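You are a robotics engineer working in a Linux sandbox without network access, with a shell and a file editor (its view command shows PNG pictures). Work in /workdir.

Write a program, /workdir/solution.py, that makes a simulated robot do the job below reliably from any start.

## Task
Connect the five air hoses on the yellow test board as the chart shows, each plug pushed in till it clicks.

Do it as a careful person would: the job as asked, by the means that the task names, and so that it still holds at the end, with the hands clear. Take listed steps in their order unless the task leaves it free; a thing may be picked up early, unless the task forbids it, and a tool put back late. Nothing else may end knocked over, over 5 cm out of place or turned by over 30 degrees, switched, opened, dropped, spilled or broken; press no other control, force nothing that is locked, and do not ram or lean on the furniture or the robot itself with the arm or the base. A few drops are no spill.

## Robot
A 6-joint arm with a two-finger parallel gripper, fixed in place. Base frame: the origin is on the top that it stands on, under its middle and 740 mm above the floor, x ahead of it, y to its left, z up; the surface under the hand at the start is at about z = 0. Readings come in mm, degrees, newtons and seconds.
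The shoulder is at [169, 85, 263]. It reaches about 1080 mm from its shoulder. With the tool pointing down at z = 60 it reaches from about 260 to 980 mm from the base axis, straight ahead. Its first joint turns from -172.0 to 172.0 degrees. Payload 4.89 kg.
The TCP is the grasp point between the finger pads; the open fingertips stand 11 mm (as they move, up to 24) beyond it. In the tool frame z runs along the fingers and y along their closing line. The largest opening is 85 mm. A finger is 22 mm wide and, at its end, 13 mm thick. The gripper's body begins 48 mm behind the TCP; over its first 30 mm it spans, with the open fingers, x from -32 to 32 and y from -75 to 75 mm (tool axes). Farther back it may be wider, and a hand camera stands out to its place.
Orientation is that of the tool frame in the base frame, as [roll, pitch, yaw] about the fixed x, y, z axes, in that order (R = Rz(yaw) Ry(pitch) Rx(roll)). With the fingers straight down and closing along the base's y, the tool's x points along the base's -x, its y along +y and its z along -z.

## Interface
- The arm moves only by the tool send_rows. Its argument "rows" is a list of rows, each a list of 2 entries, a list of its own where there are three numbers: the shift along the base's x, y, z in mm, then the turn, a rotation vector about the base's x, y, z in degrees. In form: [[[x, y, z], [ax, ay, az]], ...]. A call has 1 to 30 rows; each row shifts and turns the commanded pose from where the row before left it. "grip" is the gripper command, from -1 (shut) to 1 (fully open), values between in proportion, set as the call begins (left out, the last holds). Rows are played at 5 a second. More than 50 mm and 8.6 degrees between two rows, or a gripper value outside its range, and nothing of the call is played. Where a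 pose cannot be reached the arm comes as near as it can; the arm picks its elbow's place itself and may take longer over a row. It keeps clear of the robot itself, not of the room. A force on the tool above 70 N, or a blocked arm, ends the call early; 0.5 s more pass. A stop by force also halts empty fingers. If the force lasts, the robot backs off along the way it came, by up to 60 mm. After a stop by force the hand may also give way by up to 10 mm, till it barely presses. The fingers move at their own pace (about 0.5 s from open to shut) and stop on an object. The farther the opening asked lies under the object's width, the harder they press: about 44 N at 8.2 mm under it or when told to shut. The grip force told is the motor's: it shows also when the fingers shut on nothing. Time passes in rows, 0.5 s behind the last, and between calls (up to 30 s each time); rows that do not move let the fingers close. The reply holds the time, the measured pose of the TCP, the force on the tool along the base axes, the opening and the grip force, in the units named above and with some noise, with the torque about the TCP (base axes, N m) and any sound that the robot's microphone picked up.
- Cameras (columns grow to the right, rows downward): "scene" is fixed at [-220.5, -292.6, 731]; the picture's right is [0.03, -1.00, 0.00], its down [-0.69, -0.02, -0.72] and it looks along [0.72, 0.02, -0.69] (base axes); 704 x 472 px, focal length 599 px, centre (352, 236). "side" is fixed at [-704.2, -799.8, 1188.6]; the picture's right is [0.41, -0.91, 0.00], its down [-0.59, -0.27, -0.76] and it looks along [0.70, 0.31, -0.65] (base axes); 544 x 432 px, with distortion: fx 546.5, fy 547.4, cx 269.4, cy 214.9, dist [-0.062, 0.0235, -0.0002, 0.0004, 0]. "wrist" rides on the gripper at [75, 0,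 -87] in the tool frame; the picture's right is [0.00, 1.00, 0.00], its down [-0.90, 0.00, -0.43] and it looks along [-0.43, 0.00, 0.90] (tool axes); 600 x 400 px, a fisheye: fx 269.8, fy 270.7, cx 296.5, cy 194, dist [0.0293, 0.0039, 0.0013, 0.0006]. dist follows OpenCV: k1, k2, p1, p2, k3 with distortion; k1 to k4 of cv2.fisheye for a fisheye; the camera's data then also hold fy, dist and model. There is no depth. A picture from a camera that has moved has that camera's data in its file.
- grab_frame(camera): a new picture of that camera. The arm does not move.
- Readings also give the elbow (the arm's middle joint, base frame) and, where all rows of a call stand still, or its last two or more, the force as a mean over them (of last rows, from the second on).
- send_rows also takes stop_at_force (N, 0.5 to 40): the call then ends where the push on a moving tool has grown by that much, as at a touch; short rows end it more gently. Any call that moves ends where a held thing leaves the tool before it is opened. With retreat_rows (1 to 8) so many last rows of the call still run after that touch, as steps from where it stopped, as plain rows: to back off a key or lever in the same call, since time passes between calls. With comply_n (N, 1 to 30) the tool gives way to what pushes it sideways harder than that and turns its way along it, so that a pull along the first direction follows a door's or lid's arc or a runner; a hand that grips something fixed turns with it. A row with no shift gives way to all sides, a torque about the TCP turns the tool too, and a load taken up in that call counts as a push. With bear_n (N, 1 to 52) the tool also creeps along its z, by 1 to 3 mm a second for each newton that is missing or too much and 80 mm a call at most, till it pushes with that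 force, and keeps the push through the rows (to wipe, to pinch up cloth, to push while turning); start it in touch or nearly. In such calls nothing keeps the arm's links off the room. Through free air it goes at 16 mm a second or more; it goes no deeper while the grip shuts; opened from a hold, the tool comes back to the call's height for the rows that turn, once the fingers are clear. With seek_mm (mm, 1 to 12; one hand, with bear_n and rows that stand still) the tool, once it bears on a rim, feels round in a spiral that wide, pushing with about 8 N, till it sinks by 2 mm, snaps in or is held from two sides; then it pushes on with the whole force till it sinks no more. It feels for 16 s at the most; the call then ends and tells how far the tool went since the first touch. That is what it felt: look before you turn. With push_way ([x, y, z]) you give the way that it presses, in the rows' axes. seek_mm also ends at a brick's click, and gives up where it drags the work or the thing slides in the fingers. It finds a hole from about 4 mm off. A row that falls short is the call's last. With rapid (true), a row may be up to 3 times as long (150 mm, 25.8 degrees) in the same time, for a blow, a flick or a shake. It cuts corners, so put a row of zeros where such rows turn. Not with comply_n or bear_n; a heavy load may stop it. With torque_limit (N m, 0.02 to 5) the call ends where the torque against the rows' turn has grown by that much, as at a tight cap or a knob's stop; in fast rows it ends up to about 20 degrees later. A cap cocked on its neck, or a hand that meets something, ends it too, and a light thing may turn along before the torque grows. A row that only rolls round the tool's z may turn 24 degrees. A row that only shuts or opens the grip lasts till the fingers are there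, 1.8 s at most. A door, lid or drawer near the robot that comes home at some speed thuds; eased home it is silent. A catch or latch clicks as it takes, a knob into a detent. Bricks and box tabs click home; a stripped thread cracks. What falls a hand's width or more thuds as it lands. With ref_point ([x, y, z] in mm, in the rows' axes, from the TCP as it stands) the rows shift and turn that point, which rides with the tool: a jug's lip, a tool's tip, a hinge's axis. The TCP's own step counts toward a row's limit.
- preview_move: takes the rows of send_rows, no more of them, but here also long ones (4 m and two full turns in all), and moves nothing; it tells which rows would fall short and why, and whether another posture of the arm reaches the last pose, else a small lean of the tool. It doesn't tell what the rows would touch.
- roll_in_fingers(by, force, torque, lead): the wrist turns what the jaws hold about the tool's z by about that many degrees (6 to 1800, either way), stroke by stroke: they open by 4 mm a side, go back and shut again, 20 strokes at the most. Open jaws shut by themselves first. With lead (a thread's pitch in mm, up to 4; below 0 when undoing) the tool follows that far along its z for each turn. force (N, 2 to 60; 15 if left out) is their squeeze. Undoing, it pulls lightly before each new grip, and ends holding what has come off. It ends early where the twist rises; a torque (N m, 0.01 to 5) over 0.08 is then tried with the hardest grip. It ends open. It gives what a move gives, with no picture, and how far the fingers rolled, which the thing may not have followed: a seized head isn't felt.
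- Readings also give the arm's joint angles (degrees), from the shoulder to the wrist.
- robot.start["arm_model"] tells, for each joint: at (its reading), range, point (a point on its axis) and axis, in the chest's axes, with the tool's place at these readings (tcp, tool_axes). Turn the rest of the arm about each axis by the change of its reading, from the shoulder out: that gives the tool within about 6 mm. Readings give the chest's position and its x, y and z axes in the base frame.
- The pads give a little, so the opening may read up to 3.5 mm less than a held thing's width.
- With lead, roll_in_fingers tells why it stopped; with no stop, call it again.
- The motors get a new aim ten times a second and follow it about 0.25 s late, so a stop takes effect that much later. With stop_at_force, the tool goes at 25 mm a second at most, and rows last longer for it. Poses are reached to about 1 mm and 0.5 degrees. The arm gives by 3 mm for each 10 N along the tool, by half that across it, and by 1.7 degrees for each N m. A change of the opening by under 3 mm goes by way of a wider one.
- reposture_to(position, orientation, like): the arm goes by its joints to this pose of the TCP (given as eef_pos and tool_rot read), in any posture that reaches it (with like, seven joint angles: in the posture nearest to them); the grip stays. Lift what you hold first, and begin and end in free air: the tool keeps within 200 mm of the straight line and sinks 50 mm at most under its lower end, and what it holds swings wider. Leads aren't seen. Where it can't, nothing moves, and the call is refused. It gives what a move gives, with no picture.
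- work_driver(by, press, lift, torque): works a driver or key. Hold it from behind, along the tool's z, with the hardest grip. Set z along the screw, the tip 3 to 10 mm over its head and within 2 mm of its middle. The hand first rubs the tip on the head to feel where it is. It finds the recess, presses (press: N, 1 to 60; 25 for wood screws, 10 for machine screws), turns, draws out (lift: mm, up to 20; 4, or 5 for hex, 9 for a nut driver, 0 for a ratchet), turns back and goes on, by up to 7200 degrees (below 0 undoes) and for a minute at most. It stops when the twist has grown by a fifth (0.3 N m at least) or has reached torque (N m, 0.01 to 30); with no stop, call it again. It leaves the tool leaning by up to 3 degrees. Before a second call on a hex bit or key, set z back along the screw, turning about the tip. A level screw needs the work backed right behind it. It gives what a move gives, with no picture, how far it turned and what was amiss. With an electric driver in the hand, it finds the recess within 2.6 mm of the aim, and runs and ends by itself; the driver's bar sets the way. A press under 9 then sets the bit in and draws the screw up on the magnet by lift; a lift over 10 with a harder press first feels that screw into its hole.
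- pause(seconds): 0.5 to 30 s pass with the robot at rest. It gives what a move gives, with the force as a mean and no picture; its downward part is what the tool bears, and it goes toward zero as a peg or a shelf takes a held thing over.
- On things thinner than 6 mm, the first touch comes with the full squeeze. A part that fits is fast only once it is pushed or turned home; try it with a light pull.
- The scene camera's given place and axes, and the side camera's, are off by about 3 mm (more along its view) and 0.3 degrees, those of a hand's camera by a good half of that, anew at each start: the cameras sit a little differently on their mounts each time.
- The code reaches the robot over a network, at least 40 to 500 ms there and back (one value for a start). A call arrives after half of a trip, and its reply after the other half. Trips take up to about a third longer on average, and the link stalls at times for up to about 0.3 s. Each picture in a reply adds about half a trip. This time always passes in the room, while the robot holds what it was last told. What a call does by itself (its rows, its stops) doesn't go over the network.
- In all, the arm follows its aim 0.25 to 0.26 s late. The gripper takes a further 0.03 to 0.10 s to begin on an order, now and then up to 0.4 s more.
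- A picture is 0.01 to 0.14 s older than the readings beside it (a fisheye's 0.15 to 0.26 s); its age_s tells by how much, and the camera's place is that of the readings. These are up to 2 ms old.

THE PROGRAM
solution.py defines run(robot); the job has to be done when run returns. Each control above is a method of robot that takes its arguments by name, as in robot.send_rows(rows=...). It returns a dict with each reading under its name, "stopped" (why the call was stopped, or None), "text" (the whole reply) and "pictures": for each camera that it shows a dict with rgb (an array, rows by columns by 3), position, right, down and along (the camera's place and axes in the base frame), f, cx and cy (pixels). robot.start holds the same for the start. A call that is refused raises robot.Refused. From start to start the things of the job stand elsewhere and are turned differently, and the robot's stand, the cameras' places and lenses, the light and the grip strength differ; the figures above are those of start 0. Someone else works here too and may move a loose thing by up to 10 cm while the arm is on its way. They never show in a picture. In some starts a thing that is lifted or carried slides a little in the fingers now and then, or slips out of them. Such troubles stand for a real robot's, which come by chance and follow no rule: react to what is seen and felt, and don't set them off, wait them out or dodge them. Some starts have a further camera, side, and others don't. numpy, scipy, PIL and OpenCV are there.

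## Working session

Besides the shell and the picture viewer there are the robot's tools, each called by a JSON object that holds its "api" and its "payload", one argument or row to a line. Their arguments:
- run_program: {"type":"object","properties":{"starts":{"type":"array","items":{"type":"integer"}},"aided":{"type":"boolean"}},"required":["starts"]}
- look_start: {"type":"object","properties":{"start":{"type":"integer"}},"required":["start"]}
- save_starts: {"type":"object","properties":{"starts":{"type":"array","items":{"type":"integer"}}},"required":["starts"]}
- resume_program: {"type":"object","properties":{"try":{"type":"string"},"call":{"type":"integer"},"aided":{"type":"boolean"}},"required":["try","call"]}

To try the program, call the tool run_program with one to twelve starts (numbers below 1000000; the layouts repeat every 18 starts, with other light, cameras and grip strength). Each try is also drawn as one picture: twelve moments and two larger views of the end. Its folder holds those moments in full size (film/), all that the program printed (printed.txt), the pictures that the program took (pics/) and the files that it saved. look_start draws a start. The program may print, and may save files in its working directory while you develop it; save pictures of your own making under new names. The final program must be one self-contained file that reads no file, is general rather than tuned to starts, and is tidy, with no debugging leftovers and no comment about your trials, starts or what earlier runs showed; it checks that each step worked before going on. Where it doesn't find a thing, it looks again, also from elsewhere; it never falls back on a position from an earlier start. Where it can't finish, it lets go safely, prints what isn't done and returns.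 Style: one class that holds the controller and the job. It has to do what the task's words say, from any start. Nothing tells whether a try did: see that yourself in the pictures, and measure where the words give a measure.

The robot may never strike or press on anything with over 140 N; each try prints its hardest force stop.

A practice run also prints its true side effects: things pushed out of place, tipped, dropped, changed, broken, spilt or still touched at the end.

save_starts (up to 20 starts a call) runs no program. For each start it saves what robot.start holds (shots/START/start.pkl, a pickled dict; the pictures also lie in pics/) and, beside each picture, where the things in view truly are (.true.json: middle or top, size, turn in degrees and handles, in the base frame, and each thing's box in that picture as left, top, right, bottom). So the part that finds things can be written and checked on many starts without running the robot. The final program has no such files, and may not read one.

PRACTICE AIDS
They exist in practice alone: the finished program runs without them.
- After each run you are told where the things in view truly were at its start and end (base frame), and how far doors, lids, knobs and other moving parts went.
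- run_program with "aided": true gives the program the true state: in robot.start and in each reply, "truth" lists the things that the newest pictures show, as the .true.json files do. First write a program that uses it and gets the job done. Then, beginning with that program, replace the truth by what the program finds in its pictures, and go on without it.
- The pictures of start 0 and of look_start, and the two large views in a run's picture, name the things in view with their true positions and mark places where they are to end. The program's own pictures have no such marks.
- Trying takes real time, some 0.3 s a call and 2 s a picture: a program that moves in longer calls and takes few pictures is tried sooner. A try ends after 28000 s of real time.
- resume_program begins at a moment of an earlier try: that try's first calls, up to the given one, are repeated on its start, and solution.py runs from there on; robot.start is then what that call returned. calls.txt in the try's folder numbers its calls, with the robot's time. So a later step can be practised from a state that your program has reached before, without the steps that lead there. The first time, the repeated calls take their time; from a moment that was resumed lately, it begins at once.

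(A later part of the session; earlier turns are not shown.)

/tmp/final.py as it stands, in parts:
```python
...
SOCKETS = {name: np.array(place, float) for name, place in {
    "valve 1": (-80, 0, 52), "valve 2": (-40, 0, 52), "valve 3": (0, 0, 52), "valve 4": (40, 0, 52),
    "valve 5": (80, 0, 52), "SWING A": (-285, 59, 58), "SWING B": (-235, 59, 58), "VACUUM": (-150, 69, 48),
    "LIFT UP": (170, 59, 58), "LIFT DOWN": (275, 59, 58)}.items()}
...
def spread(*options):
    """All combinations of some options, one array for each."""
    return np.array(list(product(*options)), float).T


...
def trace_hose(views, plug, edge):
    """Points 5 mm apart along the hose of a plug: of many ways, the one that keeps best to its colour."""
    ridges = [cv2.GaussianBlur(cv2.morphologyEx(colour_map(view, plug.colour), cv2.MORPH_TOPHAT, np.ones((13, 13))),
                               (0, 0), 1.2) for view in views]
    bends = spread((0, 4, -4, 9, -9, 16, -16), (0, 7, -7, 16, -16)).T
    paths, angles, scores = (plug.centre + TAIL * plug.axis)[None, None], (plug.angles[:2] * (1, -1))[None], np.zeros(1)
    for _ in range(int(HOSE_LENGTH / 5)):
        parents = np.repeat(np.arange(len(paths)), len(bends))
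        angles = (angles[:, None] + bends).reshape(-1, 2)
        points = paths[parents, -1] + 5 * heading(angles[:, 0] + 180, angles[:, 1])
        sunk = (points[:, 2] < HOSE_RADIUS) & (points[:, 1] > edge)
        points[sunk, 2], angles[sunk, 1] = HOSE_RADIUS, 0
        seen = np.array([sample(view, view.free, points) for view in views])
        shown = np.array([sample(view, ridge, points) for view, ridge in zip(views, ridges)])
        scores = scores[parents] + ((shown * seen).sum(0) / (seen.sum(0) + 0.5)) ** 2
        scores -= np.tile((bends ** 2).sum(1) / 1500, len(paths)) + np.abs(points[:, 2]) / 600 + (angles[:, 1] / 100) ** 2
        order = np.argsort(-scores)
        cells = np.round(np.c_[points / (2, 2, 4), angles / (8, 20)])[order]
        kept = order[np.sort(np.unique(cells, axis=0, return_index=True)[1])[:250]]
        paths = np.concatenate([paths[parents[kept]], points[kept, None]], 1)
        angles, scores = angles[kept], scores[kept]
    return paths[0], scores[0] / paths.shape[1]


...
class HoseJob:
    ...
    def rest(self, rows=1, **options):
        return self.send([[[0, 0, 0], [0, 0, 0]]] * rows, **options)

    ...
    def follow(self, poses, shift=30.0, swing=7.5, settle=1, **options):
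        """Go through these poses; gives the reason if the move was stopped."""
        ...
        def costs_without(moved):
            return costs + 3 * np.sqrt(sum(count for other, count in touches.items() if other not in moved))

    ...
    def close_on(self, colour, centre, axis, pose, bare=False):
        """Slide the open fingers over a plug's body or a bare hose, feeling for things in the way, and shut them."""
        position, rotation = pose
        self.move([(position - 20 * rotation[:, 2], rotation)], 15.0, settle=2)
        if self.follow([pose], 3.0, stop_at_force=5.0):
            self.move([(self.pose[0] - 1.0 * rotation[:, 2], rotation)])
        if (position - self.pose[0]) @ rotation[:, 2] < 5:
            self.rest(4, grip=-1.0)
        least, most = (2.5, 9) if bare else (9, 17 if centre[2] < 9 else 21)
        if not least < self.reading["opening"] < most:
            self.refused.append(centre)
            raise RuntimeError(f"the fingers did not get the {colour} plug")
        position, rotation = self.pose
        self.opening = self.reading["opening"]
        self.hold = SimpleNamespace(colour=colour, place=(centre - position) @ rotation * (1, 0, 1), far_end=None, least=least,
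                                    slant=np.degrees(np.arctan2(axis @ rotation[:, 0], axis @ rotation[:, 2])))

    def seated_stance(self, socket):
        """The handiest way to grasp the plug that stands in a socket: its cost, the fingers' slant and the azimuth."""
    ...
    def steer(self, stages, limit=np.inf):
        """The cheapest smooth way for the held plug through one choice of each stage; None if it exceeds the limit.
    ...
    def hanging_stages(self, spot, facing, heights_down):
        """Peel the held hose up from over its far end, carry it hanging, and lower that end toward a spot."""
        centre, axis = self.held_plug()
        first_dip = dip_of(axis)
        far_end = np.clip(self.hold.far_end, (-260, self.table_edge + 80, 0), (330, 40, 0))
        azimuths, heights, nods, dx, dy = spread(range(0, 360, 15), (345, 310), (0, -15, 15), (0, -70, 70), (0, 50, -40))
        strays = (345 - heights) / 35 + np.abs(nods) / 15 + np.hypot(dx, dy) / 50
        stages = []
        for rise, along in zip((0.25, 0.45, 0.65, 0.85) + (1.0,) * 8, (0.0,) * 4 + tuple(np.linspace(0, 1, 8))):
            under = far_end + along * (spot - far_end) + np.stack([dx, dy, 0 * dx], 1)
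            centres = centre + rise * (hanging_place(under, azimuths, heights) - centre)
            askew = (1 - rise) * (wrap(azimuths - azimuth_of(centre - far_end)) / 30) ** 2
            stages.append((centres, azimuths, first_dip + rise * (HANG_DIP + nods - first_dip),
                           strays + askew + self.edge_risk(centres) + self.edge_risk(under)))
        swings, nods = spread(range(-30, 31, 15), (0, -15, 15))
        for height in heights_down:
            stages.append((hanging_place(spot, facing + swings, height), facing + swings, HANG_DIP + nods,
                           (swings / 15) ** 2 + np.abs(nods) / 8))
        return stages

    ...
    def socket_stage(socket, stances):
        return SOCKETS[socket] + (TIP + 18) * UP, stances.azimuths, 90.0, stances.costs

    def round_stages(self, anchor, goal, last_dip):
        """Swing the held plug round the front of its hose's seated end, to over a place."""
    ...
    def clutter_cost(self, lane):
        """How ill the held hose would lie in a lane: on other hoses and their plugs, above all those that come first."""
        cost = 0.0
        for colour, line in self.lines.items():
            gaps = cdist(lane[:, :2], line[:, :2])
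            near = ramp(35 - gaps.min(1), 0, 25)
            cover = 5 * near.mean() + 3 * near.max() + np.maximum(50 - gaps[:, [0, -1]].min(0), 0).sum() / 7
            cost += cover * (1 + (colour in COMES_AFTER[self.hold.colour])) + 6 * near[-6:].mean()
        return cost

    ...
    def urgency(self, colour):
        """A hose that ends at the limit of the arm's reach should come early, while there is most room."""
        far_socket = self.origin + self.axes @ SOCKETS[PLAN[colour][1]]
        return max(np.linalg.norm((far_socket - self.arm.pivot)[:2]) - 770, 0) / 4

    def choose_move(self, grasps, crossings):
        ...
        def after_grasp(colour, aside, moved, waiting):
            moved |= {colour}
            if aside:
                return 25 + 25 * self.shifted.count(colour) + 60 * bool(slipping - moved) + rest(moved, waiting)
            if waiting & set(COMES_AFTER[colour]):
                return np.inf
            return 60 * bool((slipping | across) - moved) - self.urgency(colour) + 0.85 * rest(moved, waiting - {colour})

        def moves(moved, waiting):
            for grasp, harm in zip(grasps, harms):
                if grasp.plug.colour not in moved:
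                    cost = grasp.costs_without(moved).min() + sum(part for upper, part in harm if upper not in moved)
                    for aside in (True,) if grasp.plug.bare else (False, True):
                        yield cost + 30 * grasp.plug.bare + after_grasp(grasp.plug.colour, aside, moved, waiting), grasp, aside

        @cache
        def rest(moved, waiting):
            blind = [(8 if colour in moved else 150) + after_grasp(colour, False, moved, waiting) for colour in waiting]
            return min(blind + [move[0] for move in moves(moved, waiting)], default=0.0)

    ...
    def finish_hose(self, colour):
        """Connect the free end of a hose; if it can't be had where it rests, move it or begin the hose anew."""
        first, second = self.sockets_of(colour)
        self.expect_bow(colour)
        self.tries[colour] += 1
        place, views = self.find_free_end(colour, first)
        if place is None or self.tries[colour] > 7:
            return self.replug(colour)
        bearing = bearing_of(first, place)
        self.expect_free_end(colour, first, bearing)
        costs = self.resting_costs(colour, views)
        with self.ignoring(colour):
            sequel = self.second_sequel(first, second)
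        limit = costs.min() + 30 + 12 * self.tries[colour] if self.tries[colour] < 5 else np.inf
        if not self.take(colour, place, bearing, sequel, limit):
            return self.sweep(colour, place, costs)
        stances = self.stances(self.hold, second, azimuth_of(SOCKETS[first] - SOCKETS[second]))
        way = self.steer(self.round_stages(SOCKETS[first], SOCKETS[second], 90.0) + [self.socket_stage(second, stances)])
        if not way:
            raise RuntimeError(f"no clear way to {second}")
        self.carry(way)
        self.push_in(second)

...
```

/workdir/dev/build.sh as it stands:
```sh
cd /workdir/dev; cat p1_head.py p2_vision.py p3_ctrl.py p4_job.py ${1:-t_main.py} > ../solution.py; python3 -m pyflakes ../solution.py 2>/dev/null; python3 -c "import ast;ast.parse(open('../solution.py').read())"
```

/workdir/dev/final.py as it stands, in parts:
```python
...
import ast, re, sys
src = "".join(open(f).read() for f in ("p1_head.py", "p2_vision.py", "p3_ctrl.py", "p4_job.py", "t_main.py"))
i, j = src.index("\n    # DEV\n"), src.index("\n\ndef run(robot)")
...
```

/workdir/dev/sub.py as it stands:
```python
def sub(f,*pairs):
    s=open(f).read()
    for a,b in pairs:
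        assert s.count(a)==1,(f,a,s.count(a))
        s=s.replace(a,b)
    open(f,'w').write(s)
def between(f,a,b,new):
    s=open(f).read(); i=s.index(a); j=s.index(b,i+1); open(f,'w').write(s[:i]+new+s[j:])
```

```bash
cd /workdir/dev; for f in p1_head p2_vision p3_ctrl p4_job; do cp $f.py old_${f}_j.py; done; python3 - <<'E'
from sub import *
sub('p2_vision.py',
("""        scores -= np.tile((bends ** 2).sum(1) / 1500, len(paths)) + np.abs(points[:, 2]) / 600 + (angles[:, 1] / 100) ** 2
""","""        scores -= np.tile((bends ** 2).sum(1) / 1500, len(paths))
        scores -= np.abs(points[:, 2]) / 600 + (angles[:, 1] / 100) ** 2
"""))
sub('p4_job.py',
("""        self.hold = SimpleNamespace(colour=colour, place=(centre - position) @ rotation * (1, 0, 1), far_end=None, least=least,
                                    slant=np.degrees(np.arctan2(axis @ rotation[:, 0], axis @ rotation[:, 2])))
""","""        self.hold = SimpleNamespace(
            colour=colour, place=(centre - position) @ rotation * (1, 0, 1), far_end=None, least=least,
            slant=np.degrees(np.arctan2(axis @ rotation[:, 0], axis @ rotation[:, 2])))
"""),
("""        azimuths, heights, nods, dx, dy = spread(range(0, 360, 15), (345, 310), (0, -15, 15), (0, -70, 70), (0, 50, -40))
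""","""        azimuths, heights, nods, dx, dy = spread(
            range(0, 360, 15), (345, 310), (0, -15, 15), (0, -70, 70), (0, 50, -40))
"""),
("""How ill the held hose would lie in a lane: on other hoses and their plugs, above all those that come first.""",
 """How ill the held hose would lie in a lane: on other hoses and plugs, above all those that come first."""),
("""            return 60 * bool((slipping | across) - moved) - self.urgency(colour) + 0.85 * rest(moved, waiting - {colour})
""","""            risk = 60 * bool((slipping | across) - moved)
            return risk - self.urgency(colour) + 0.85 * rest(moved, waiting - {colour})
"""),
("""                if grasp.plug.colour not in moved:
                    cost = grasp.costs_without(moved).min() + sum(part for upper, part in harm if upper not in moved)
                    for aside in (True,) if grasp.plug.bare else (False, True):
                        yield cost + 30 * grasp.plug.bare + after_grasp(grasp.plug.colour, aside, moved, waiting), grasp, aside
""","""                colour, bare = grasp.plug.colour, grasp.plug.bare
                if colour not in moved:
                    cost = grasp.costs_without(moved).min() + sum(part for upper, part in harm if upper not in moved)
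                    for aside in (True,) if bare else (False, True):
                        yield cost + 30 * bare + after_grasp(colour, aside, moved, waiting), grasp, aside
"""),
("""        way = self.steer(self.round_stages(SOCKETS[first], SOCKETS[second], 90.0) + [self.socket_stage(second, stances)])
""","""        stages = self.round_stages(SOCKETS[first], SOCKETS[second], 90.0)
        way = self.steer(stages + [self.socket_stage(second, stances)])
"""))
E
cat > final_subs.py <<'E'
SUBS = [
    (", bare=False, errors=errors, grow=v[6], stub=stub)", ", bare=False)"),
    (", votes=(round(abs(float(lead)), 1), round(float((a[i, 2].mean() - b[j, 2].mean()) * np.sign(lead))))))", "))"),
    (", touches={other: int(n[best]) for other, n in touches.items() if n[best]})", ")"),
    ("        self.truth = reply.get(\"truth\")\n", ""),
    ("        view.raw = reply[\"pictures\"][\"wrist\"][\"rgb\"]\n", ""),
    ("touched = self.follow(", "self.follow("),
    ("stopped = self.follow([(position - (21 -", "self.follow([(position - (21 -"),
    ("for cost, spot, facing in sorted(lanes", "for _, spot, facing in sorted(lanes"),
]
E
python3 final.py; sed -n 674,720p ../solution.py; grep -n "#" ../solution.py
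```

```text
attributes never read: set()
undefined: set()
unknown self.x: set()
1800 lines
    return crossings


class HoseJob:
    """Drives the arm and does the job."""

    def __init__(self, robot):
        self.robot = robot
        self.reading = robot.start
        self.origin, self.axes = np.zeros(3), np.eye(3)
        self.mount = np.zeros(6)
        self.balance = 1.0
        self.board_found = self.calibrated = False
        self.table_edge = None
        self.opening = float(robot.start["opening"])
        self.heard = ""
        self.hold = None
        self.seated = {}
        self.bows = {}
        self.lines = {}
        self.landings = dict.fromkeys(PLAN, 270.0)
        self.refused = []
        self.shifted = []
        self.planned = {}
        self.botched = []
        self.pressed = []
        self.setbacks = 0
        self.tries = dict.fromkeys(PLAN, 0)
        self.unseen = dict.fromkeys(PLAN, 0)
        self.doubt = False
        self.read_arm(robot.start)

    # The arm's geometry

    def read_arm(self, start):
        model = start["arm_model"]
        point, axis = np.array(model["point"], float), np.array(model["axis"], float)
        point += start["chest position"]
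        tcp = np.array(model["tcp"], float) + start["chest position"]

        def flat_length(v):
            return np.linalg.norm(v - (v @ axis[1]) * axis[1])

        self.arm = SimpleNamespace(
            pivot=point[0], side=(point[5] - point[0]) @ axis[1], upper=flat_length(point[3] - point[1]),
            fore=flat_length(point[4] - point[3]), wrist=abs((tcp - point[5]) @ axis[5]),
            tool=abs((tcp - point[5]) @ axis[6]), ranges=np.delete(np.array(model["range"], float), 2, 0))
21:# The chart: which hose joins which valve to which port.
29:# A connected hose is in the hand's way at the sockets of these others, so they come first.
33:# The board: the mouths of its sockets, and its solid parts as lowest and highest corners.
42:# The robot's own plate and the mast on it, in the base frame.
46:# A plug, along its axis from the middle of its square body toward the tip.
49:# How high over its socket's mouth a seated plug has the middle of its body, and that of its metal collar.
51:# The tip's end, and how far from a socket's axis it is when it touches the socket's outside.
54:# The free end of a hose hangs so far behind a plug that dips so much, and rests so far from a seated plug.
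56:# Seen from that plug it lies on one of these bearings, and drifts by one of these parts of the plug's turn.
58:# To lay a hose down, its plug follows this path (reach, height, dip), which keeps the free end trailing.
62:# The hand: the reach of the fingertips, the opening for a pick, and balls (x, y, z, radius) round its body.
706:    # The arm's geometry
760:    # Clearance
821:    # Moving
926:    # Looking
1031:    # Taking a plug
1183:    # Carrying
1327:    # Plugging in
1484:    # The job
```

```bash
cd /workdir/dev; sed -n 1,60p fake.py; cat fakeall.sh
```

```text
"""kinematic stand-in: python3 fake.py seed layouts..."""
import sys,json,time,os
from viz import *
import solution as S
LAY={}
def truth(n):
    T={}
    for cam in ('side','scene','wrist'):
        f=f'../shots/{n}/pics/000_{cam}.true.json'
        if os.path.exists(f):
            t=json.load(open(f)); t=t if isinstance(t,list) else t.get('things',t)
            for x in t: T[(x['name'],tuple(x['centre']))]=x
    return list(T.values())
def frame(n):
    f=f'/tmp/frame{n}.pkl'
    if not os.path.exists(f):
        st=pickle.load(open(f'../shots/{n}/start.pkl','rb'))
        V=[make_view(p) for k,p in st['pictures'].items() if k!='wrist']
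        sc,mid,yaw=find_yellow_board(V,[])
        yaw=90.0 if abs(yaw-90)<30 else 0.0
        best=max((match_board(v,mid,yaw) for v in V),key=lambda b:b[0])
        o=best[1] if abs(wrap(best[2]-yaw))<5 else mid-turn(UP,yaw)@(0,28,0)
        pickle.dump((o,yaw),open(f,'wb'))
    return pickle.load(open(f,'rb'))
class Fake(HoseJob):
    def __init__(s,n,seed,verbose):
        st=pickle.load(open(f'../shots/{n}/start.pkl','rb')); s.rng=np.random.default_rng(seed*100+n); s.verbose=verbose
        super().__init__(SimpleNamespace(start=st,Refused=KeyError)); s.reading=dict(st); s.truth=None; s.n=n
        s.origin,yaw=frame(n); s.axes=turn(UP,yaw); s.board_found=True; s.table_edge=-275.; s.opening=26.; s.worst=99; s.loglines=[]
        s.P={}
        for c in PLAN:
            q=[(np.array(x['centre'])-s.origin)@s.axes for x in truth(n) if x['name']==c+' hose plug']
            q=[p for p in q if p[2]>0 and p[1]<-50] if seed==0 else []
            if len(q)<2:
                m=np.array([s.rng.uniform(-80,100),s.rng.uniform(-220,-120),7]); h=heading(s.rng.uniform(-12,12)); q=[m+190*h,m-190*h]
            s.P[c]=[s.mk(c,np.r_[q[i][:2],7],azimuth_of(q[i]-q[1-i])+s.rng.normal()*12,0) for i in (0,1)]
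        S.find_plugs=lambda views,c:list(s.P[c]); S.fit_plug=lambda views,c,centre,a=None:min(s.P[c],key=lambda p:np.linalg.norm(p.centre-centre))
        S.find_hose=s.fh; S.find_crossings=lambda v,l:[SimpleNamespace(upper=a,lower=b,place=l[a][30]) for a,b in combinations(l,2) if s.rng.random()<.2]; S.touched_volume=lambda v,c,ce,p:np.zeros(len(p)); S.FORCE=float(os.environ.get('FORCE',0)); S.presence=lambda v,c,p:np.zeros(p.shape[:-1])
    def fh(s,v,c,e):
        P=s.P[c]
        if len(P)<2: return [],None
        P[0].far_end=P[1].centre; P[1].far_end=P[0].centre
        L=np.linspace(P[0].centre+TAIL*P[0].axis,P[1].centre+TAIL*P[1].axis,69); L[:,2]=3.2
        return list(P),L
    def mk(s,c,p,az,dip): return SimpleNamespace(bare=False,colour=c,centre=p,angles=np.array([az,dip,0.]),axis=heading(az,dip),sound=True)
    def send(s,rows,**o):
        r=s.reading; p=np.array(r['eef_pos'],float); R=Rotation.from_euler('xyz',r['tool_rot'],degrees=True); PP=[];RR=[]
        for a,b in rows:
            assert np.linalg.norm(a)<=50 and np.linalg.norm(b)<=8.6,(a,b)
            p=p+a; R=Rotation.from_rotvec(b,degrees=True)*R; PP.append((p-s.origin)@s.axes); RR.append(s.axes.T@R.as_matrix())
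        room=s.clearances(np.array(PP),np.array(RR),s.opening)
        J=np.vstack([np.delete(r['joint angles'],2),room.joints])
        if room.spare.min()<0 or room.body.min()<2 or np.abs(np.diff(J,axis=0)).max()>25: s.note('MISHAP','BAD',room.spare.min(),room.body.min(),np.abs(np.diff(J,axis=0)).max())
        if room.brush.max()>45: s.note('brush',room.brush.max())
        s.worst=min(s.worst,room.body.min())
        r.update(eef_pos=p,tool_rot=R.as_euler('xyz',degrees=True),time_s=r['time_s']+.2*len(rows)+.7); r['joint angles']=np.insert(room.joints[-1],2,0)
        if 'grip' in o: r['opening']=14. if o['grip']<-.99 else (o['grip']+1)*42.5
        if 'stop_at_force' in o and s.hold and 3<o['stop_at_force']<5: s.heard+=' snap'
    def locate_board(s):
        p,r=s.pose; s.move([(np.r_[p[:2],340],r)]); s.calibrated=True
export OMP_NUM_THREADS=1 OPENBLAS_NUM_THREADS=1; sh build.sh
(python3 fake.py $1 0 1 2 3 4 5 6 7 8 > /tmp/f1 2>&1 &  python3 fake.py $1 9 10 11 12 13 14 15 16 17 > /tmp/f2 2>&1; wait); cat /tmp/f1 /tmp/f2
```

{"api": "run_program", "payload": {
  "starts": [118,119,120,121,122,123,124,125,126,127,128,129],
  "aided": false
}}

```text
start 118: the program ran to its end; ended at 939 s after 380 calls; force stops 0; side effects: none; picture: runs/032_start118/film.png
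truly, at the start (base frame, mm): green air hose middle [705.0, 12.0, 4.0]; green hose plug middle [514.0, 7.0, 7.0], turned -174.0 degrees; green hose plug middle [896.0, 14.0, 7.0], turned 177.0 degrees; orange air hose middle [858.0, -94.0, 4.0]; orange hose plug middle [672.0, -55.0, 7.0], turned 154.0 degrees; orange hose plug middle [1047.0, -99.0, 7.0], turned -168.0 degrees; yellow air hose middle [761.0, -24.0, 4.0]; yellow hose plug middle [570.0, -19.0, 7.0], turned -173.0 degrees; yellow hose plug middle [952.0, -30.0, 7.0], turned 177.0 degrees; red air hose middle [862.0, -8.0, 6.0]; red hose plug middle [672.0, -32.0, 8.0], turned 10.0 degrees; red hose plug middle [1052.0, 7.0, 7.0], turned 175.0 degrees; blue air hose middle [756.0, -150.0, 4.0]; blue hose plug middle [565.0, -164.0, 7.0], turned -165.0 degrees; blue hose plug middle [946.0, -138.0, 7.0], turned 173.0 degrees
truly, at the end (base frame, mm): green air hose middle [608.0, 106.0, 151.0]; green hose plug middle [699.0, 72.0, 61.0], turned 25.0 degrees; green hose plug middle [495.0, 130.0, 67.0], turned -92.0 degrees; orange air hose middle [639.0, 104.0, 151.0]; orange hose plug middle [545.0, 130.0, 67.0], turned 69.0 degrees; orange hose plug middle [740.0, 71.0, 61.0], turned -141.0 degrees; yellow air hose middle [712.0, 93.0, 151.0]; yellow hose plug middle [630.0, 140.0, 57.0], turned 79.0 degrees; yellow hose plug middle [780.0, 72.0, 61.0], turned 173.0 degrees; red air hose middle [887.0, 120.0, 158.0]; red hose plug middle [950.0, 129.0, 67.0], turned 177.0 degrees; red hose plug middle [820.0, 72.0, 61.0], turned -75.0 degrees; blue air hose middle [964.0, 115.0, 148.0]; blue hose plug middle [860.0, 71.0, 61.0], turned 111.0 degrees; blue hose plug middle [1055.0, 130.0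, 67.0], turned -95.0 degrees; air plan chart middle [900.0, 286.0, 133.0], turned 3.0 degrees
Setback: the orange hose can't be swept to a better spot
Setback: the fingers did not get the orange plug
Setback: the orange plug has turned in the fingers

start 119: the program ran to its end; ended at 1058 s after 367 calls; force stops 0; side effects: none; picture: runs/032_start119/film.png
truly, at the start (base frame, mm): green air hose middle [728.0, -37.0, 4.0]; green hose plug middle [537.0, -35.0, 7.0], turned 179.0 degrees; green hose plug middle [919.0, -39.0, 7.0], turned 173.0 degrees; orange air hose middle [785.0, -174.0, 4.0]; orange hose plug middle [594.0, -174.0, 7.0], turned 173.0 degrees; orange hose plug middle [976.0, -173.0, 7.0], turned 176.0 degrees; yellow air hose middle [860.0, -70.0, 4.0]; yellow hose plug middle [671.0, -94.0, 7.0], turned -180.0 degrees; yellow hose plug middle [1050.0, -46.0, 7.0], turned -177.0 degrees; red air hose middle [834.0, 7.0, 4.0]; red hose plug middle [643.0, 6.0, 7.0], turned -166.0 degrees; red hose plug middle [1025.0, 10.0, 7.0], turned 162.0 degrees; blue air hose middle [772.0, -137.0, 4.0]; blue hose plug middle [581.0, -136.0, 7.0], turned -167.0 degrees; blue hose plug middle [963.0, -138.0, 7.0], turned 158.0 degrees; air plan chart middle [839.0, 322.0, 133.0], turned 0.0 degrees
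truly, at the end (base frame, mm): green air hose middle [602.0, 107.0, 150.0]; green hose plug middle [700.0, 71.0, 61.0], turned 43.0 degrees; green hose plug middle [495.0, 130.0, 67.0], turned -126.0 degrees; orange air hose middle [650.0, 99.0, 153.0]; orange hose plug middle [545.0, 130.0, 67.0], turned 28.0 degrees; orange hose plug middle [739.0, 71.0, 61.0], turned -111.0 degrees; yellow air hose middle [720.0, 94.0, 114.0]; yellow hose plug middle [781.0, 71.0, 61.0], turned -29.0 degrees; yellow hose plug middle [630.0, 140.0, 57.0], turned -100.0 degrees; red air hose middle [894.0, 128.0, 151.0]; red hose plug middle [950.0, 129.0, 67.0], turned 175.0 degrees; red hose plug middle [821.0, 71.0, 61.0], turned -77.0 degrees; blue air hose middle [963.0, 117.0, 147.0]; blue hose plug middle [860.0, 71.0, 61.0], turned 111.0 degrees; blue hose plug middle [1055.0, 129.0, 67.0], turned -86.0 degrees; air plan chart middle [839.0, 322.0, 133.0], turned 0.0 degrees
Setback: the orange hose can't be swept to a better spot
Setback: the orange hose can't be swept to a better spot
Setback: the orange hose can't be swept to a better spot

start 120: the program ran to its end; ended at 950 s after 321 calls; force stops 0; side effects: none; picture: runs/032_start120/film.png
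truly, at the start (base frame, mm): green air hose middle [751.0, -57.0, 4.0]; green hose plug middle [560.0, -54.0, 7.0], turned 180.0 degrees; green hose plug middle [942.0, -61.0, 7.0], turned 175.0 degrees; orange air hose middle [781.0, -170.0, 4.0]; orange hose plug middle [591.0, -178.0, 7.0], turned 179.0 degrees; orange hose plug middle [972.0, -160.0, 7.0], turned -179.0 degrees; yellow air hose middle [692.0, -141.0, 4.0]; yellow hose plug middle [504.0, -162.0, 7.0], turned 167.0 degrees; yellow hose plug middle [871.0, -79.0, 7.0], turned -148.0 degrees; red air hose middle [777.0, -9.0, 4.0]; red hose plug middle [586.0, -19.0, 7.0], turned -164.0 degrees; red hose plug middle [968.0, 2.0, 7.0], turned 164.0 degrees; blue air hose middle [756.0, -141.0, 10.0]; blue hose plug middle [567.0, -113.0, 7.0], turned -100.0 degrees; blue hose plug middle [946.0, -149.0, 7.0], turned 90.0 degrees
truly, at the end (base frame, mm): green air hose middle [553.0, 107.0, 152.0]; green hose plug middle [650.0, 71.0, 61.0], turned 31.0 degrees; green hose plug middle [445.0, 130.0, 67.0], turned -135.0 degrees; orange air hose middle [597.0, 100.0, 154.0]; orange hose plug middle [495.0, 130.0, 67.0], turned -16.0 degrees; orange hose plug middle [690.0, 71.0, 61.0], turned -107.0 degrees; yellow air hose middle [663.0, 97.0, 152.0]; yellow hose plug middle [580.0, 139.0, 57.0], turned 78.0 degrees; yellow hose plug middle [730.0, 71.0, 61.0], turned 157.0 degrees; red air hose middle [833.0, 103.0, 162.0]; red hose plug middle [770.0, 71.0, 61.0], turned -19.0 degrees; red hose plug middle [900.0, 130.0, 67.0], turned -79.0 degrees; blue air hose middle [909.0, 112.0, 152.0]; blue hose plug middle [810.0, 71.0, 61.0], turned 27.0 degrees; blue hose plug middle [1005.0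, 130.0, 67.0], turned 31.0 degrees; air plan chart middle [827.0, 330.0, 133.0], turned 2.0 degrees

start 121: the program ran to its end; ended at 989 s after 383 calls; force stops 0; side effects: none; picture: runs/032_start121/film.png
truly, at the start (base frame, mm): green air hose middle [104.0, 453.0, 4.0]; green hose plug middle [135.0, 265.0, 7.0], turned -76.0 degrees; green hose plug middle [84.0, 643.0, 7.0], turned -82.0 degrees; orange air hose middle [265.0, 533.0, 4.0]; orange hose plug middle [277.0, 342.0, 7.0], turned -93.0 degrees; orange hose plug middle [252.0, 723.0, 7.0], turned -90.0 degrees; yellow air hose middle [168.0, 352.0, 4.0]; yellow hose plug middle [148.0, 162.0, 7.0], turned -103.0 degrees; yellow hose plug middle [186.0, 542.0, 7.0], turned -100.0 degrees; red air hose middle [142.0, 558.0, 4.0]; red hose plug middle [137.0, 367.0, 7.0], turned -82.0 degrees; red hose plug middle [140.0, 748.0, 7.0], turned -95.0 degrees; blue air hose middle [224.0, 477.0, 4.0]; blue hose plug middle [241.0, 287.0, 7.0], turned -72.0 degrees; blue hose plug middle [207.0, 667.0, 7.0], turned -107.0 degrees
truly, at the end (base frame, mm): green air hose middle [-4.0, 304.0, 152.0]; green hose plug middle [29.0, 400.0, 61.0], turned 157.0 degrees; green hose plug middle [-30.0, 195.0, 67.0], turned -33.0 degrees; orange air hose middle [3.0, 349.0, 153.0]; orange hose plug middle [-29.0, 245.0, 67.0], turned 89.0 degrees; orange hose plug middle [29.0, 440.0, 61.0], turned -18.0 degrees; yellow air hose middle [5.0, 411.0, 152.0]; yellow hose plug middle [-39.0, 330.0, 57.0], turned 179.0 degrees; yellow hose plug middle [29.0, 480.0, 61.0], turned -119.0 degrees; red air hose middle [-1.0, 584.0, 162.0]; red hose plug middle [-29.0, 650.0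, 67.0], turned -165.0 degrees; red hose plug middle [28.0, 520.0, 61.0], turned 107.0 degrees; blue air hose middle [-4.0, 654.0, 154.0]; blue hose plug middle [-29.0, 755.0, 68.0], turned -153.0 degrees; blue hose plug middle [29.0, 560.0, 61.0], turned -10.0 degrees; air plan chart middle [-173.0, 418.0, 133.0], turned 91.0 degrees
Setback: the plug did not click into LIFT UP

start 122: the program ran to its end; ended at 1603 s after 745 calls; force stops 0; side effects: orange hose is still touched; picture: runs/032_start122/film.png
truly, at the start (base frame, mm): green air hose middle [64.0, 340.0, 34.0]; green hose plug middle [102.0, 160.0, 7.0], turned 89.0 degrees; green hose plug middle [-33.0, 495.0, 50.0], turned -166.0 degrees; orange air hose middle [210.0, 549.0, 4.0]; orange hose plug middle [245.0, 361.0, 7.0], turned -84.0 degrees; orange hose plug middle [176.0, 737.0, 7.0], turned -77.0 degrees; yellow air hose middle [126.0, 430.0, 18.0]; yellow hose plug middle [-44.0, 363.0, 40.0], turned -84.0 degrees; yellow hose plug middle [263.0, 555.0, 8.0], turned 138.0 degrees; red air hose middle [162.0, 417.0, 11.0]; red hose plug middle [230.0, 239.0, 7.0], turned 111.0 degrees; red hose plug middle [94.0, 596.0, 7.0], turned 110.0 degrees; blue air hose middle [205.0, 353.0, 5.0]; blue hose plug middle [184.0, 163.0, 7.0], turned -86.0 degrees; blue hose plug middle [227.0, 543.0, 7.0], turned 82.0 degrees; air plan chart middle [-195.0, 421.0, 133.0], turned 95.0 degrees
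truly, at the end (base frame, mm): green air hose middle [-1.0, 306.0, 152.0]; green hose plug middle [-29.0, 195.0, 67.0], turned 114.0 degrees; green hose plug middle [29.0, 400.0, 61.0], turned -22.0 degrees; orange air hose middle [169.0, 502.0, 277.0]; orange hose plug middle [42.0, 510.0, 379.0], turned 72.0 degrees; orange hose plug middle [222.0, 479.0, 101.0], turned -17.0 degrees; yellow air hose middle [30.0, 429.0, 101.0]; yellow hose plug middle [-40.0, 331.0, 57.0], turned 86.0 degrees; yellow hose plug middle [29.0, 480.0, 61.0], turned -25.0 degrees; red air hose middle [-1.0, 586.0, 162.0]; red hose plug middle [29.0, 520.0, 61.0], turned 69.0 degrees; red hose plug middle [-30.0, 650.0, 67.0], turned 39.0 degrees; blue air hose middle [-7.0, 656.0, 153.0]; blue hose plug middle [30.0, 560.0, 61.0], turned 171.0 degrees; blue hose plug middle [-30.0, 755.0, 67.0], turned -27.0 degrees; air plan chart middle [-195.0, 421.0, 133.0], turned 95.0 degrees
Setback: the orange plug has turned in the fingers
Setback: no room to lay the hose down
Setback: no hose can be taken
Setback: no hose can be taken
Setback: no hose can be taken
Setback: no hose can be taken
Setback: no hose can be taken
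Setback: no hose can be taken
Setback: no hose can be taken
Setback: no hose can be taken
Setback: no hose can be taken
Setback: no hose can be taken
Setback: no hose can be taken
Setback: no hose can be taken
Setback: no hose can be taken
Setback: no hose can be taken
Setback: no hose can be taken
Setback: no hose can be taken
Setback: no hose can be taken
Setback: no hose can be taken
Setback: no hose can be taken
Setback: no hose can be taken
Not done: the orange hose is not plugged into valve 2.
Not done: the orange hose is not plugged into SWING B.

start 123: the program ran to its end; ended at 928 s after 358 calls; force stops 0; side effects: none; picture: runs/032_start123/film.png
truly, at the start (base frame, mm): green air hose middle [147.0, 353.0, 12.0]; green hose plug middle [147.0, 162.0, 7.0], turned 87.0 degrees; green hose plug middle [135.0, 543.0, 8.0], turned 96.0 degrees; orange air hose middle [210.0, 561.0, 4.0]; orange hose plug middle [202.0, 370.0, 7.0], turned -99.0 degrees; orange hose plug middle [212.0, 752.0, 7.0], turned -93.0 degrees; yellow air hose middle [128.0, 363.0, 4.0]; yellow hose plug middle [180.0, 179.0, 7.0], turned -73.0 degrees; yellow hose plug middle [85.0, 549.0, 7.0], turned -84.0 degrees; red air hose middle [67.0, 395.0, 34.0]; red hose plug middle [-88.0, 296.0, 35.0], turned 14.0 degrees; red hose plug middle [191.0, 531.0, 7.0], turned 13.0 degrees; blue air hose middle [253.0, 427.0, 4.0]; blue hose plug middle [262.0, 236.0, 7.0], turned -74.0 degrees; blue hose plug middle [244.0, 617.0, 7.0], turned -109.0 degrees
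truly, at the end (base frame, mm): green air hose middle [-18.0, 302.0, 149.0]; green hose plug middle [-30.0, 195.0, 67.0], turned 153.0 degrees; green hose plug middle [29.0, 400.0, 61.0], turned -26.0 degrees; orange air hose middle [-1.0, 350.0, 153.0]; orange hose plug middle [-30.0, 245.0, 67.0], turned 92.0 degrees; orange hose plug middle [29.0, 440.0, 61.0], turned -16.0 degrees; yellow air hose middle [-2.0, 407.0, 154.0]; yellow hose plug middle [28.0, 480.0, 61.0], turned 61.0 degrees; yellow hose plug middle [-40.0, 330.0, 57.0], turned -1.0 degrees; red air hose middle [-1.0, 587.0, 162.0]; red hose plug middle [-30.0, 650.0, 67.0], turned -141.0 degrees; red hose plug middle [29.0, 520.0, 61.0], turned -110.0 degrees; blue air hose middle [-9.0, 655.0, 153.0]; blue hose plug middle [29.0, 560.0, 61.0], turned 170.0 degrees; blue hose plug middle [-30.0, 755.0, 67.0], turned -29.0 degrees; air plan chart middle [-211.0, 414.0, 133.0], turned 99.0 degrees

start 124: the program ran to its end; ended at 955 s after 322 calls; force stops 0; side effects: none; picture: runs/032_start124/film.png
truly, at the start (base frame, mm): green air hose middle [819.0, -71.0, 10.0]; green hose plug middle [629.0, -53.0, 8.0], turned -2.0 degrees; green hose plug middle [1009.0, -94.0, 8.0], turned -7.0 degrees; orange air hose middle [849.0, -130.0, 8.0]; orange hose plug middle [670.0, -198.0, 7.0], turned 106.0 degrees; orange hose plug middle [1021.0, -48.0, 7.0], turned -59.0 degrees; yellow air hose middle [691.0, -50.0, 5.0]; yellow hose plug middle [509.0, 6.0, 7.0], turned 177.0 degrees; yellow hose plug middle [870.0, -115.0, 17.0], turned 111.0 degrees; red air hose middle [720.0, -14.0, 6.0]; red hose plug middle [530.0, -33.0, 8.0], turned 6.0 degrees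; red hose plug middle [911.0, 7.0, 7.0], turned -179.0 degrees; blue air hose middle [829.0, -119.0, 4.0]; blue hose plug middle [639.0, -98.0, 7.0], turned -171.0 degrees; blue hose plug middle [1018.0, -146.0, 7.0], turned 151.0 degrees
truly, at the end (base frame, mm): green air hose middle [602.0, 109.0, 147.0]; green hose plug middle [495.0, 130.0, 67.0], turned 90.0 degrees; green hose plug middle [700.0, 71.0, 62.0], turned -143.0 degrees; orange air hose middle [646.0, 104.0, 153.0]; orange hose plug middle [545.0, 130.0, 67.0], turned 79.0 degrees; orange hose plug middle [740.0, 71.0, 61.0], turned 163.0 degrees; yellow air hose middle [713.0, 96.0, 152.0]; yellow hose plug middle [630.0, 139.0, 57.0], turned 79.0 degrees; yellow hose plug middle [780.0, 72.0, 61.0], turned 171.0 degrees; red air hose middle [884.0, 104.0, 162.0]; red hose plug middle [820.0, 71.0, 62.0], turned -21.0 degrees; red hose plug middle [950.0, 130.0, 67.0], turned -89.0 degrees; blue air hose middle [960.0, 111.0, 152.0]; blue hose plug middle [861.0, 71.0, 61.0], turned 113.0 degrees; blue hose plug middle [1055.0, 130.0, 67.0], turned -62.0 degrees; air plan chart middle [811.0, 332.0, 133.0], turned 2.0 degrees

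start 125: the program ran to its end; ended at 887 s after 328 calls; force stops 0; side effects: none; picture: runs/032_start125/film.png
truly, at the start (base frame, mm): green air hose middle [121.0, 364.0, 7.0]; green hose plug middle [94.0, 175.0, 7.0], turned -70.0 degrees; green hose plug middle [168.0, 548.0, 7.0], turned 71.0 degrees; orange air hose middle [271.0, 404.0, 4.0]; orange hose plug middle [281.0, 213.0, 7.0], turned -77.0 degrees; orange hose plug middle [262.0, 595.0, 7.0], turned -88.0 degrees; yellow air hose middle [190.0, 396.0, 7.0]; yellow hose plug middle [112.0, 223.0, 7.0], turned -75.0 degrees; yellow hose plug middle [290.0, 558.0, 8.0], turned 55.0 degrees; red air hose middle [142.0, 417.0, 6.0]; red hose plug middle [218.0, 243.0, 7.0], turned 119.0 degrees; red hose plug middle [91.0, 601.0, 7.0], turned -99.0 degrees; blue air hose middle [195.0, 497.0, 4.0]; blue hose plug middle [231.0, 309.0, 7.0], turned -78.0 degrees; blue hose plug middle [153.0, 683.0, 7.0], turned -95.0 degrees; air plan chart middle [-233.0, 439.0, 133.0], turned 100.0 degrees
truly, at the end (base frame, mm): green air hose middle [-19.0, 301.0, 149.0]; green hose plug middle [-30.0, 195.0, 67.0], turned 146.0 degrees; green hose plug middle [29.0, 399.0, 61.0], turned -23.0 degrees; orange air hose middle [-4.0, 349.0, 153.0]; orange hose plug middle [-30.0, 245.0, 67.0], turned 90.0 degrees; orange hose plug middle [29.0, 440.0, 61.0], turned -16.0 degrees; yellow air hose middle [0.0, 407.0, 154.0]; yellow hose plug middle [29.0, 480.0, 61.0], turned 63.0 degrees; yellow hose plug middle [-40.0, 330.0, 57.0], turned -1.0 degrees; red air hose middle [0.0, 584.0, 162.0]; red hose plug middle [29.0, 520.0, 61.0], turned 70.0 degrees; red hose plug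 middle [-30.0, 650.0, 67.0], turned 40.0 degrees; blue air hose middle [-4.0, 655.0, 154.0]; blue hose plug middle [29.0, 560.0, 61.0], turned 170.0 degrees; blue hose plug middle [-29.0, 755.0, 68.0], turned 26.0 degrees; air plan chart middle [-233.0, 439.0, 133.0], turned 100.0 degrees

start 126: the program ran to its end; ended at 852 s after 306 calls; force stops 0; side effects: none; picture: runs/032_start126/film.png
truly, at the start (base frame, mm): green air hose middle [437.0, -216.0, 5.0]; green hose plug middle [255.0, -161.0, 16.0], turned 158.0 degrees; green hose plug middle [625.0, -246.0, 7.0], turned 173.0 degrees; orange air hose middle [540.0, -345.0, 4.0]; orange hose plug middle [349.0, -357.0, 7.0], turned 179.0 degrees; orange hose plug middle [730.0, -332.0, 7.0], turned -179.0 degrees; yellow air hose middle [383.0, -312.0, 4.0]; yellow hose plug middle [192.0, -320.0, 7.0], turned 177.0 degrees; yellow hose plug middle [574.0, -309.0, 7.0], turned 176.0 degrees; red air hose middle [507.0, -226.0, 7.0]; red hose plug middle [331.0, -295.0, 7.0], turned 30.0 degrees; red hose plug middle [694.0, -194.0, 7.0], turned -178.0 degrees; blue air hose middle [467.0, -329.0, 4.0]; blue hose plug middle [276.0, -327.0, 7.0], turned -176.0 degrees; blue hose plug middle [658.0, -326.0, 7.0], turned 171.0 degrees; air plan chart middle [544.0, 121.0, 133.0], turned -11.0 degrees
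truly, at the end (base frame, mm): green air hose middle [294.0, -77.0, 143.0]; green hose plug middle [195.0, -70.0, 67.0], turned 92.0 degrees; green hose plug middle [399.0, -129.0, 61.0], turned -133.0 degrees; orange air hose middle [349.0, -91.0, 154.0]; orange hose plug middle [245.0, -70.0, 67.0], turned 20.0 degrees; orange hose plug middle [440.0, -129.0, 61.0], turned -110.0 degrees; yellow air hose middle [399.0, -95.0, 154.0]; yellow hose plug middle [480.0, -129.0, 61.0], turned -151.0 degrees; yellow hose plug middle [330.0, -60.0, 57.0], turned -101.0 degrees; red air hose middle [586.0, -93.0, 160.0]; red hose plug middle [520.0, -128.0, 61.0], turned -170.0 degrees; red hose plug middle [650.0, -70.0, 67.0], turned -74.0 degrees; blue air hose middle [655.0, -96.0, 154.0]; blue hose plug middle [560.0, -129.0, 61.0], turned 81.0 degrees; blue hose plug middle [755.0, -71.0, 68.0], turned -60.0 degrees; air plan chart middle [544.0, 121.0, 133.0], turned -11.0 degrees

start 127: the program ran to its end; ended at 803 s after 308 calls; force stops 0; side effects: none; picture: runs/032_start127/film.png
truly, at the start (base frame, mm): green air hose middle [436.0, -244.0, 4.0]; green hose plug middle [245.0, -237.0, 7.0], turned -179.0 degrees; green hose plug middle [627.0, -252.0, 7.0], turned 175.0 degrees; orange air hose middle [557.0, -361.0, 4.0]; orange hose plug middle [366.0, -364.0, 7.0], turned 175.0 degrees; orange hose plug middle [748.0, -355.0, 7.0], turned -178.0 degrees; yellow air hose middle [471.0, -287.0, 4.0]; yellow hose plug middle [280.0, -289.0, 7.0], turned 174.0 degrees; yellow hose plug middle [662.0, -285.0, 7.0], turned 176.0 degrees; red air hose middle [505.0, -222.0, 4.0]; red hose plug middle [317.0, -187.0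, 7.0], turned 170.0 degrees; red hose plug middle [695.0, -232.0, 7.0], turned 176.0 degrees; blue air hose middle [424.0, -328.0, 4.0]; blue hose plug middle [237.0, -360.0, 7.0], turned -149.0 degrees; blue hose plug middle [615.0, -324.0, 7.0], turned 152.0 degrees; air plan chart middle [431.0, 107.0, 133.0], turned 10.0 degrees
truly, at the end (base frame, mm): green air hose middle [304.0, -94.0, 152.0]; green hose plug middle [400.0, -129.0, 61.0], turned 54.0 degrees; green hose plug middle [195.0, -70.0, 67.0], turned -132.0 degrees; orange air hose middle [350.0, -100.0, 153.0]; orange hose plug middle [440.0, -129.0, 62.0], turned 72.0 degrees; orange hose plug middle [245.0, -70.0, 67.0], turned -147.0 degrees; yellow air hose middle [399.0, -95.0, 154.0]; yellow hose plug middle [480.0, -129.0, 61.0], turned -151.0 degrees; yellow hose plug middle [330.0, -61.0, 57.0], turned -101.0 degrees; red air hose middle [584.0, -98.0, 162.0]; red hose plug middle [650.0, -71.0, 68.0], turned 109.0 degrees; red hose plug middle [520.0, -128.0, 61.0], turned 9.0 degrees; blue air hose middle [654.0, -96.0, 154.0]; blue hose plug middle [755.0, -71.0, 68.0], turned 122.0 degrees; blue hose plug middle [560.0, -129.0, 61.0], turned -101.0 degrees; air plan chart middle [461.0, 104.0, 133.0], turned 10.0 degrees

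start 128: the program ran to its end; ended at 1025 s after 336 calls; force stops 0; side effects: none; picture: runs/032_start128/film.png
truly, at the start (base frame, mm): green air hose middle [-15.0, 377.0, 38.0]; green hose plug middle [156.0, 406.0, 14.0], turned 36.0 degrees; green hose plug middle [-158.0, 267.0, 10.0], turned 3.0 degrees; orange air hose middle [162.0, 506.0, 5.0]; orange hose plug middle [183.0, 316.0, 7.0], turned -88.0 degrees; orange hose plug middle [127.0, 693.0, 8.0], turned 73.0 degrees; yellow air hose middle [136.0, 375.0, 6.0]; yellow hose plug middle [86.0, 191.0, 7.0], turned -88.0 degrees; yellow hose plug middle [208.0, 552.0, 8.0], turned 63.0 degrees; red air hose middle [129.0, 450.0, 8.0]; red hose plug middle [234.0, 295.0, 8.0], turned 133.0 degrees; red hose plug middle [84.0, 630.0, 7.0], turned -92.0 degrees; blue air hose middle [109.0, 569.0, 7.0]; blue hose plug middle [82.0, 382.0, 14.0], turned -180.0 degrees; blue hose plug middle [173.0, 748.0, 7.0], turned -113.0 degrees; air plan chart middle [-222.0, 431.0, 133.0], turned 74.0 degrees
truly, at the end (base frame, mm): green air hose middle [-20.0, 289.0, 140.0]; green hose plug middle [29.0, 400.0, 61.0], turned -21.0 degrees; green hose plug middle [-30.0, 195.0, 67.0], turned 161.0 degrees; orange air hose middle [1.0, 350.0, 153.0]; orange hose plug middle [29.0, 440.0, 61.0], turned 163.0 degrees; orange hose plug middle [-30.0, 245.0, 67.0], turned -55.0 degrees; yellow air hose middle [6.0, 412.0, 152.0]; yellow hose plug middle [-39.0, 330.0, 58.0], turned 177.0 degrees; yellow hose plug middle [29.0, 480.0, 61.0], turned -113.0 degrees; red air hose middle [0.0, 586.0, 162.0]; red hose plug middle [29.0, 520.0, 62.0], turned 72.0 degrees; red hose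 plug middle [-29.0, 650.0, 67.0], turned 46.0 degrees; blue air hose middle [-6.0, 655.0, 154.0]; blue hose plug middle [-30.0, 755.0, 67.0], turned -153.0 degrees; blue hose plug middle [29.0, 560.0, 61.0], turned -14.0 degrees; air plan chart middle [-222.0, 431.0, 133.0], turned 74.0 degrees

start 129: the program ran to its end; ended at 910 s after 325 calls; force stops 0; side effects: none; picture: runs/032_start129/film.png
truly, at the start (base frame, mm): green air hose middle [130.0, 473.0, 5.0]; green hose plug middle [143.0, 283.0, 7.0], turned -96.0 degrees; green hose plug middle [105.0, 662.0, 14.0], turned -64.0 degrees; orange air hose middle [276.0, 543.0, 4.0]; orange hose plug middle [278.0, 352.0, 7.0], turned -96.0 degrees; orange hose plug middle [274.0, 734.0, 7.0], turned -94.0 degrees; yellow air hose middle [188.0, 523.0, 7.0]; yellow hose plug middle [186.0, 333.0, 7.0], turned -74.0 degrees; yellow hose plug middle [215.0, 712.0, 7.0], turned 79.0 degrees; red air hose middle [96.0, 571.0, 4.0]; red hose plug middle [85.0, 380.0, 7.0], turned -73.0 degrees; red hose plug middle [104.0, 762.0, 7.0], turned -112.0 degrees; blue air hose middle [187.0, 577.0, 4.0]; blue hose plug middle [221.0, 389.0, 7.0], turned -77.0 degrees; blue hose plug middle [135.0, 761.0, 7.0], turned -81.0 degrees; air plan chart middle [-242.0, 438.0, 133.0], turned 98.0 degrees
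truly, at the end (base frame, mm): green air hose middle [-22.0, 295.0, 145.0]; green hose plug middle [29.0, 400.0, 61.0], turned 158.0 degrees; green hose plug middle [-30.0, 195.0, 67.0], turned -17.0 degrees; orange air hose middle [-4.0, 349.0, 154.0]; orange hose plug middle [-30.0, 246.0, 68.0], turned 89.0 degrees; orange hose plug middle [29.0, 440.0, 61.0], turned -23.0 degrees; yellow air hose middle [-5.0, 397.0, 154.0]; yellow hose plug middle [29.0, 480.0, 61.0], turned -57.0 degrees; yellow hose plug middle [-40.0, 330.0, 57.0], turned -1.0 degrees; red air hose middle [-6.0, 582.0, 161.0]; red hose plug middle [-30.0, 650.0, 67.0], turned -170.0 degrees; red hose plug middle [29.0, 520.0, 62.0], turned -19.0 degrees; blue air hose middle [-6.0, 654.0, 154.0]; blue hose plug middle [29.0, 560.0, 61.0], turned 163.0 degrees; blue hose plug middle [-29.0, 755.0, 67.0], turned 19.0 degrees; air plan chart middle [-242.0, 438.0, 133.0], turned 98.0 degrees
Setback: the orange plug sits badly in the fingers
```

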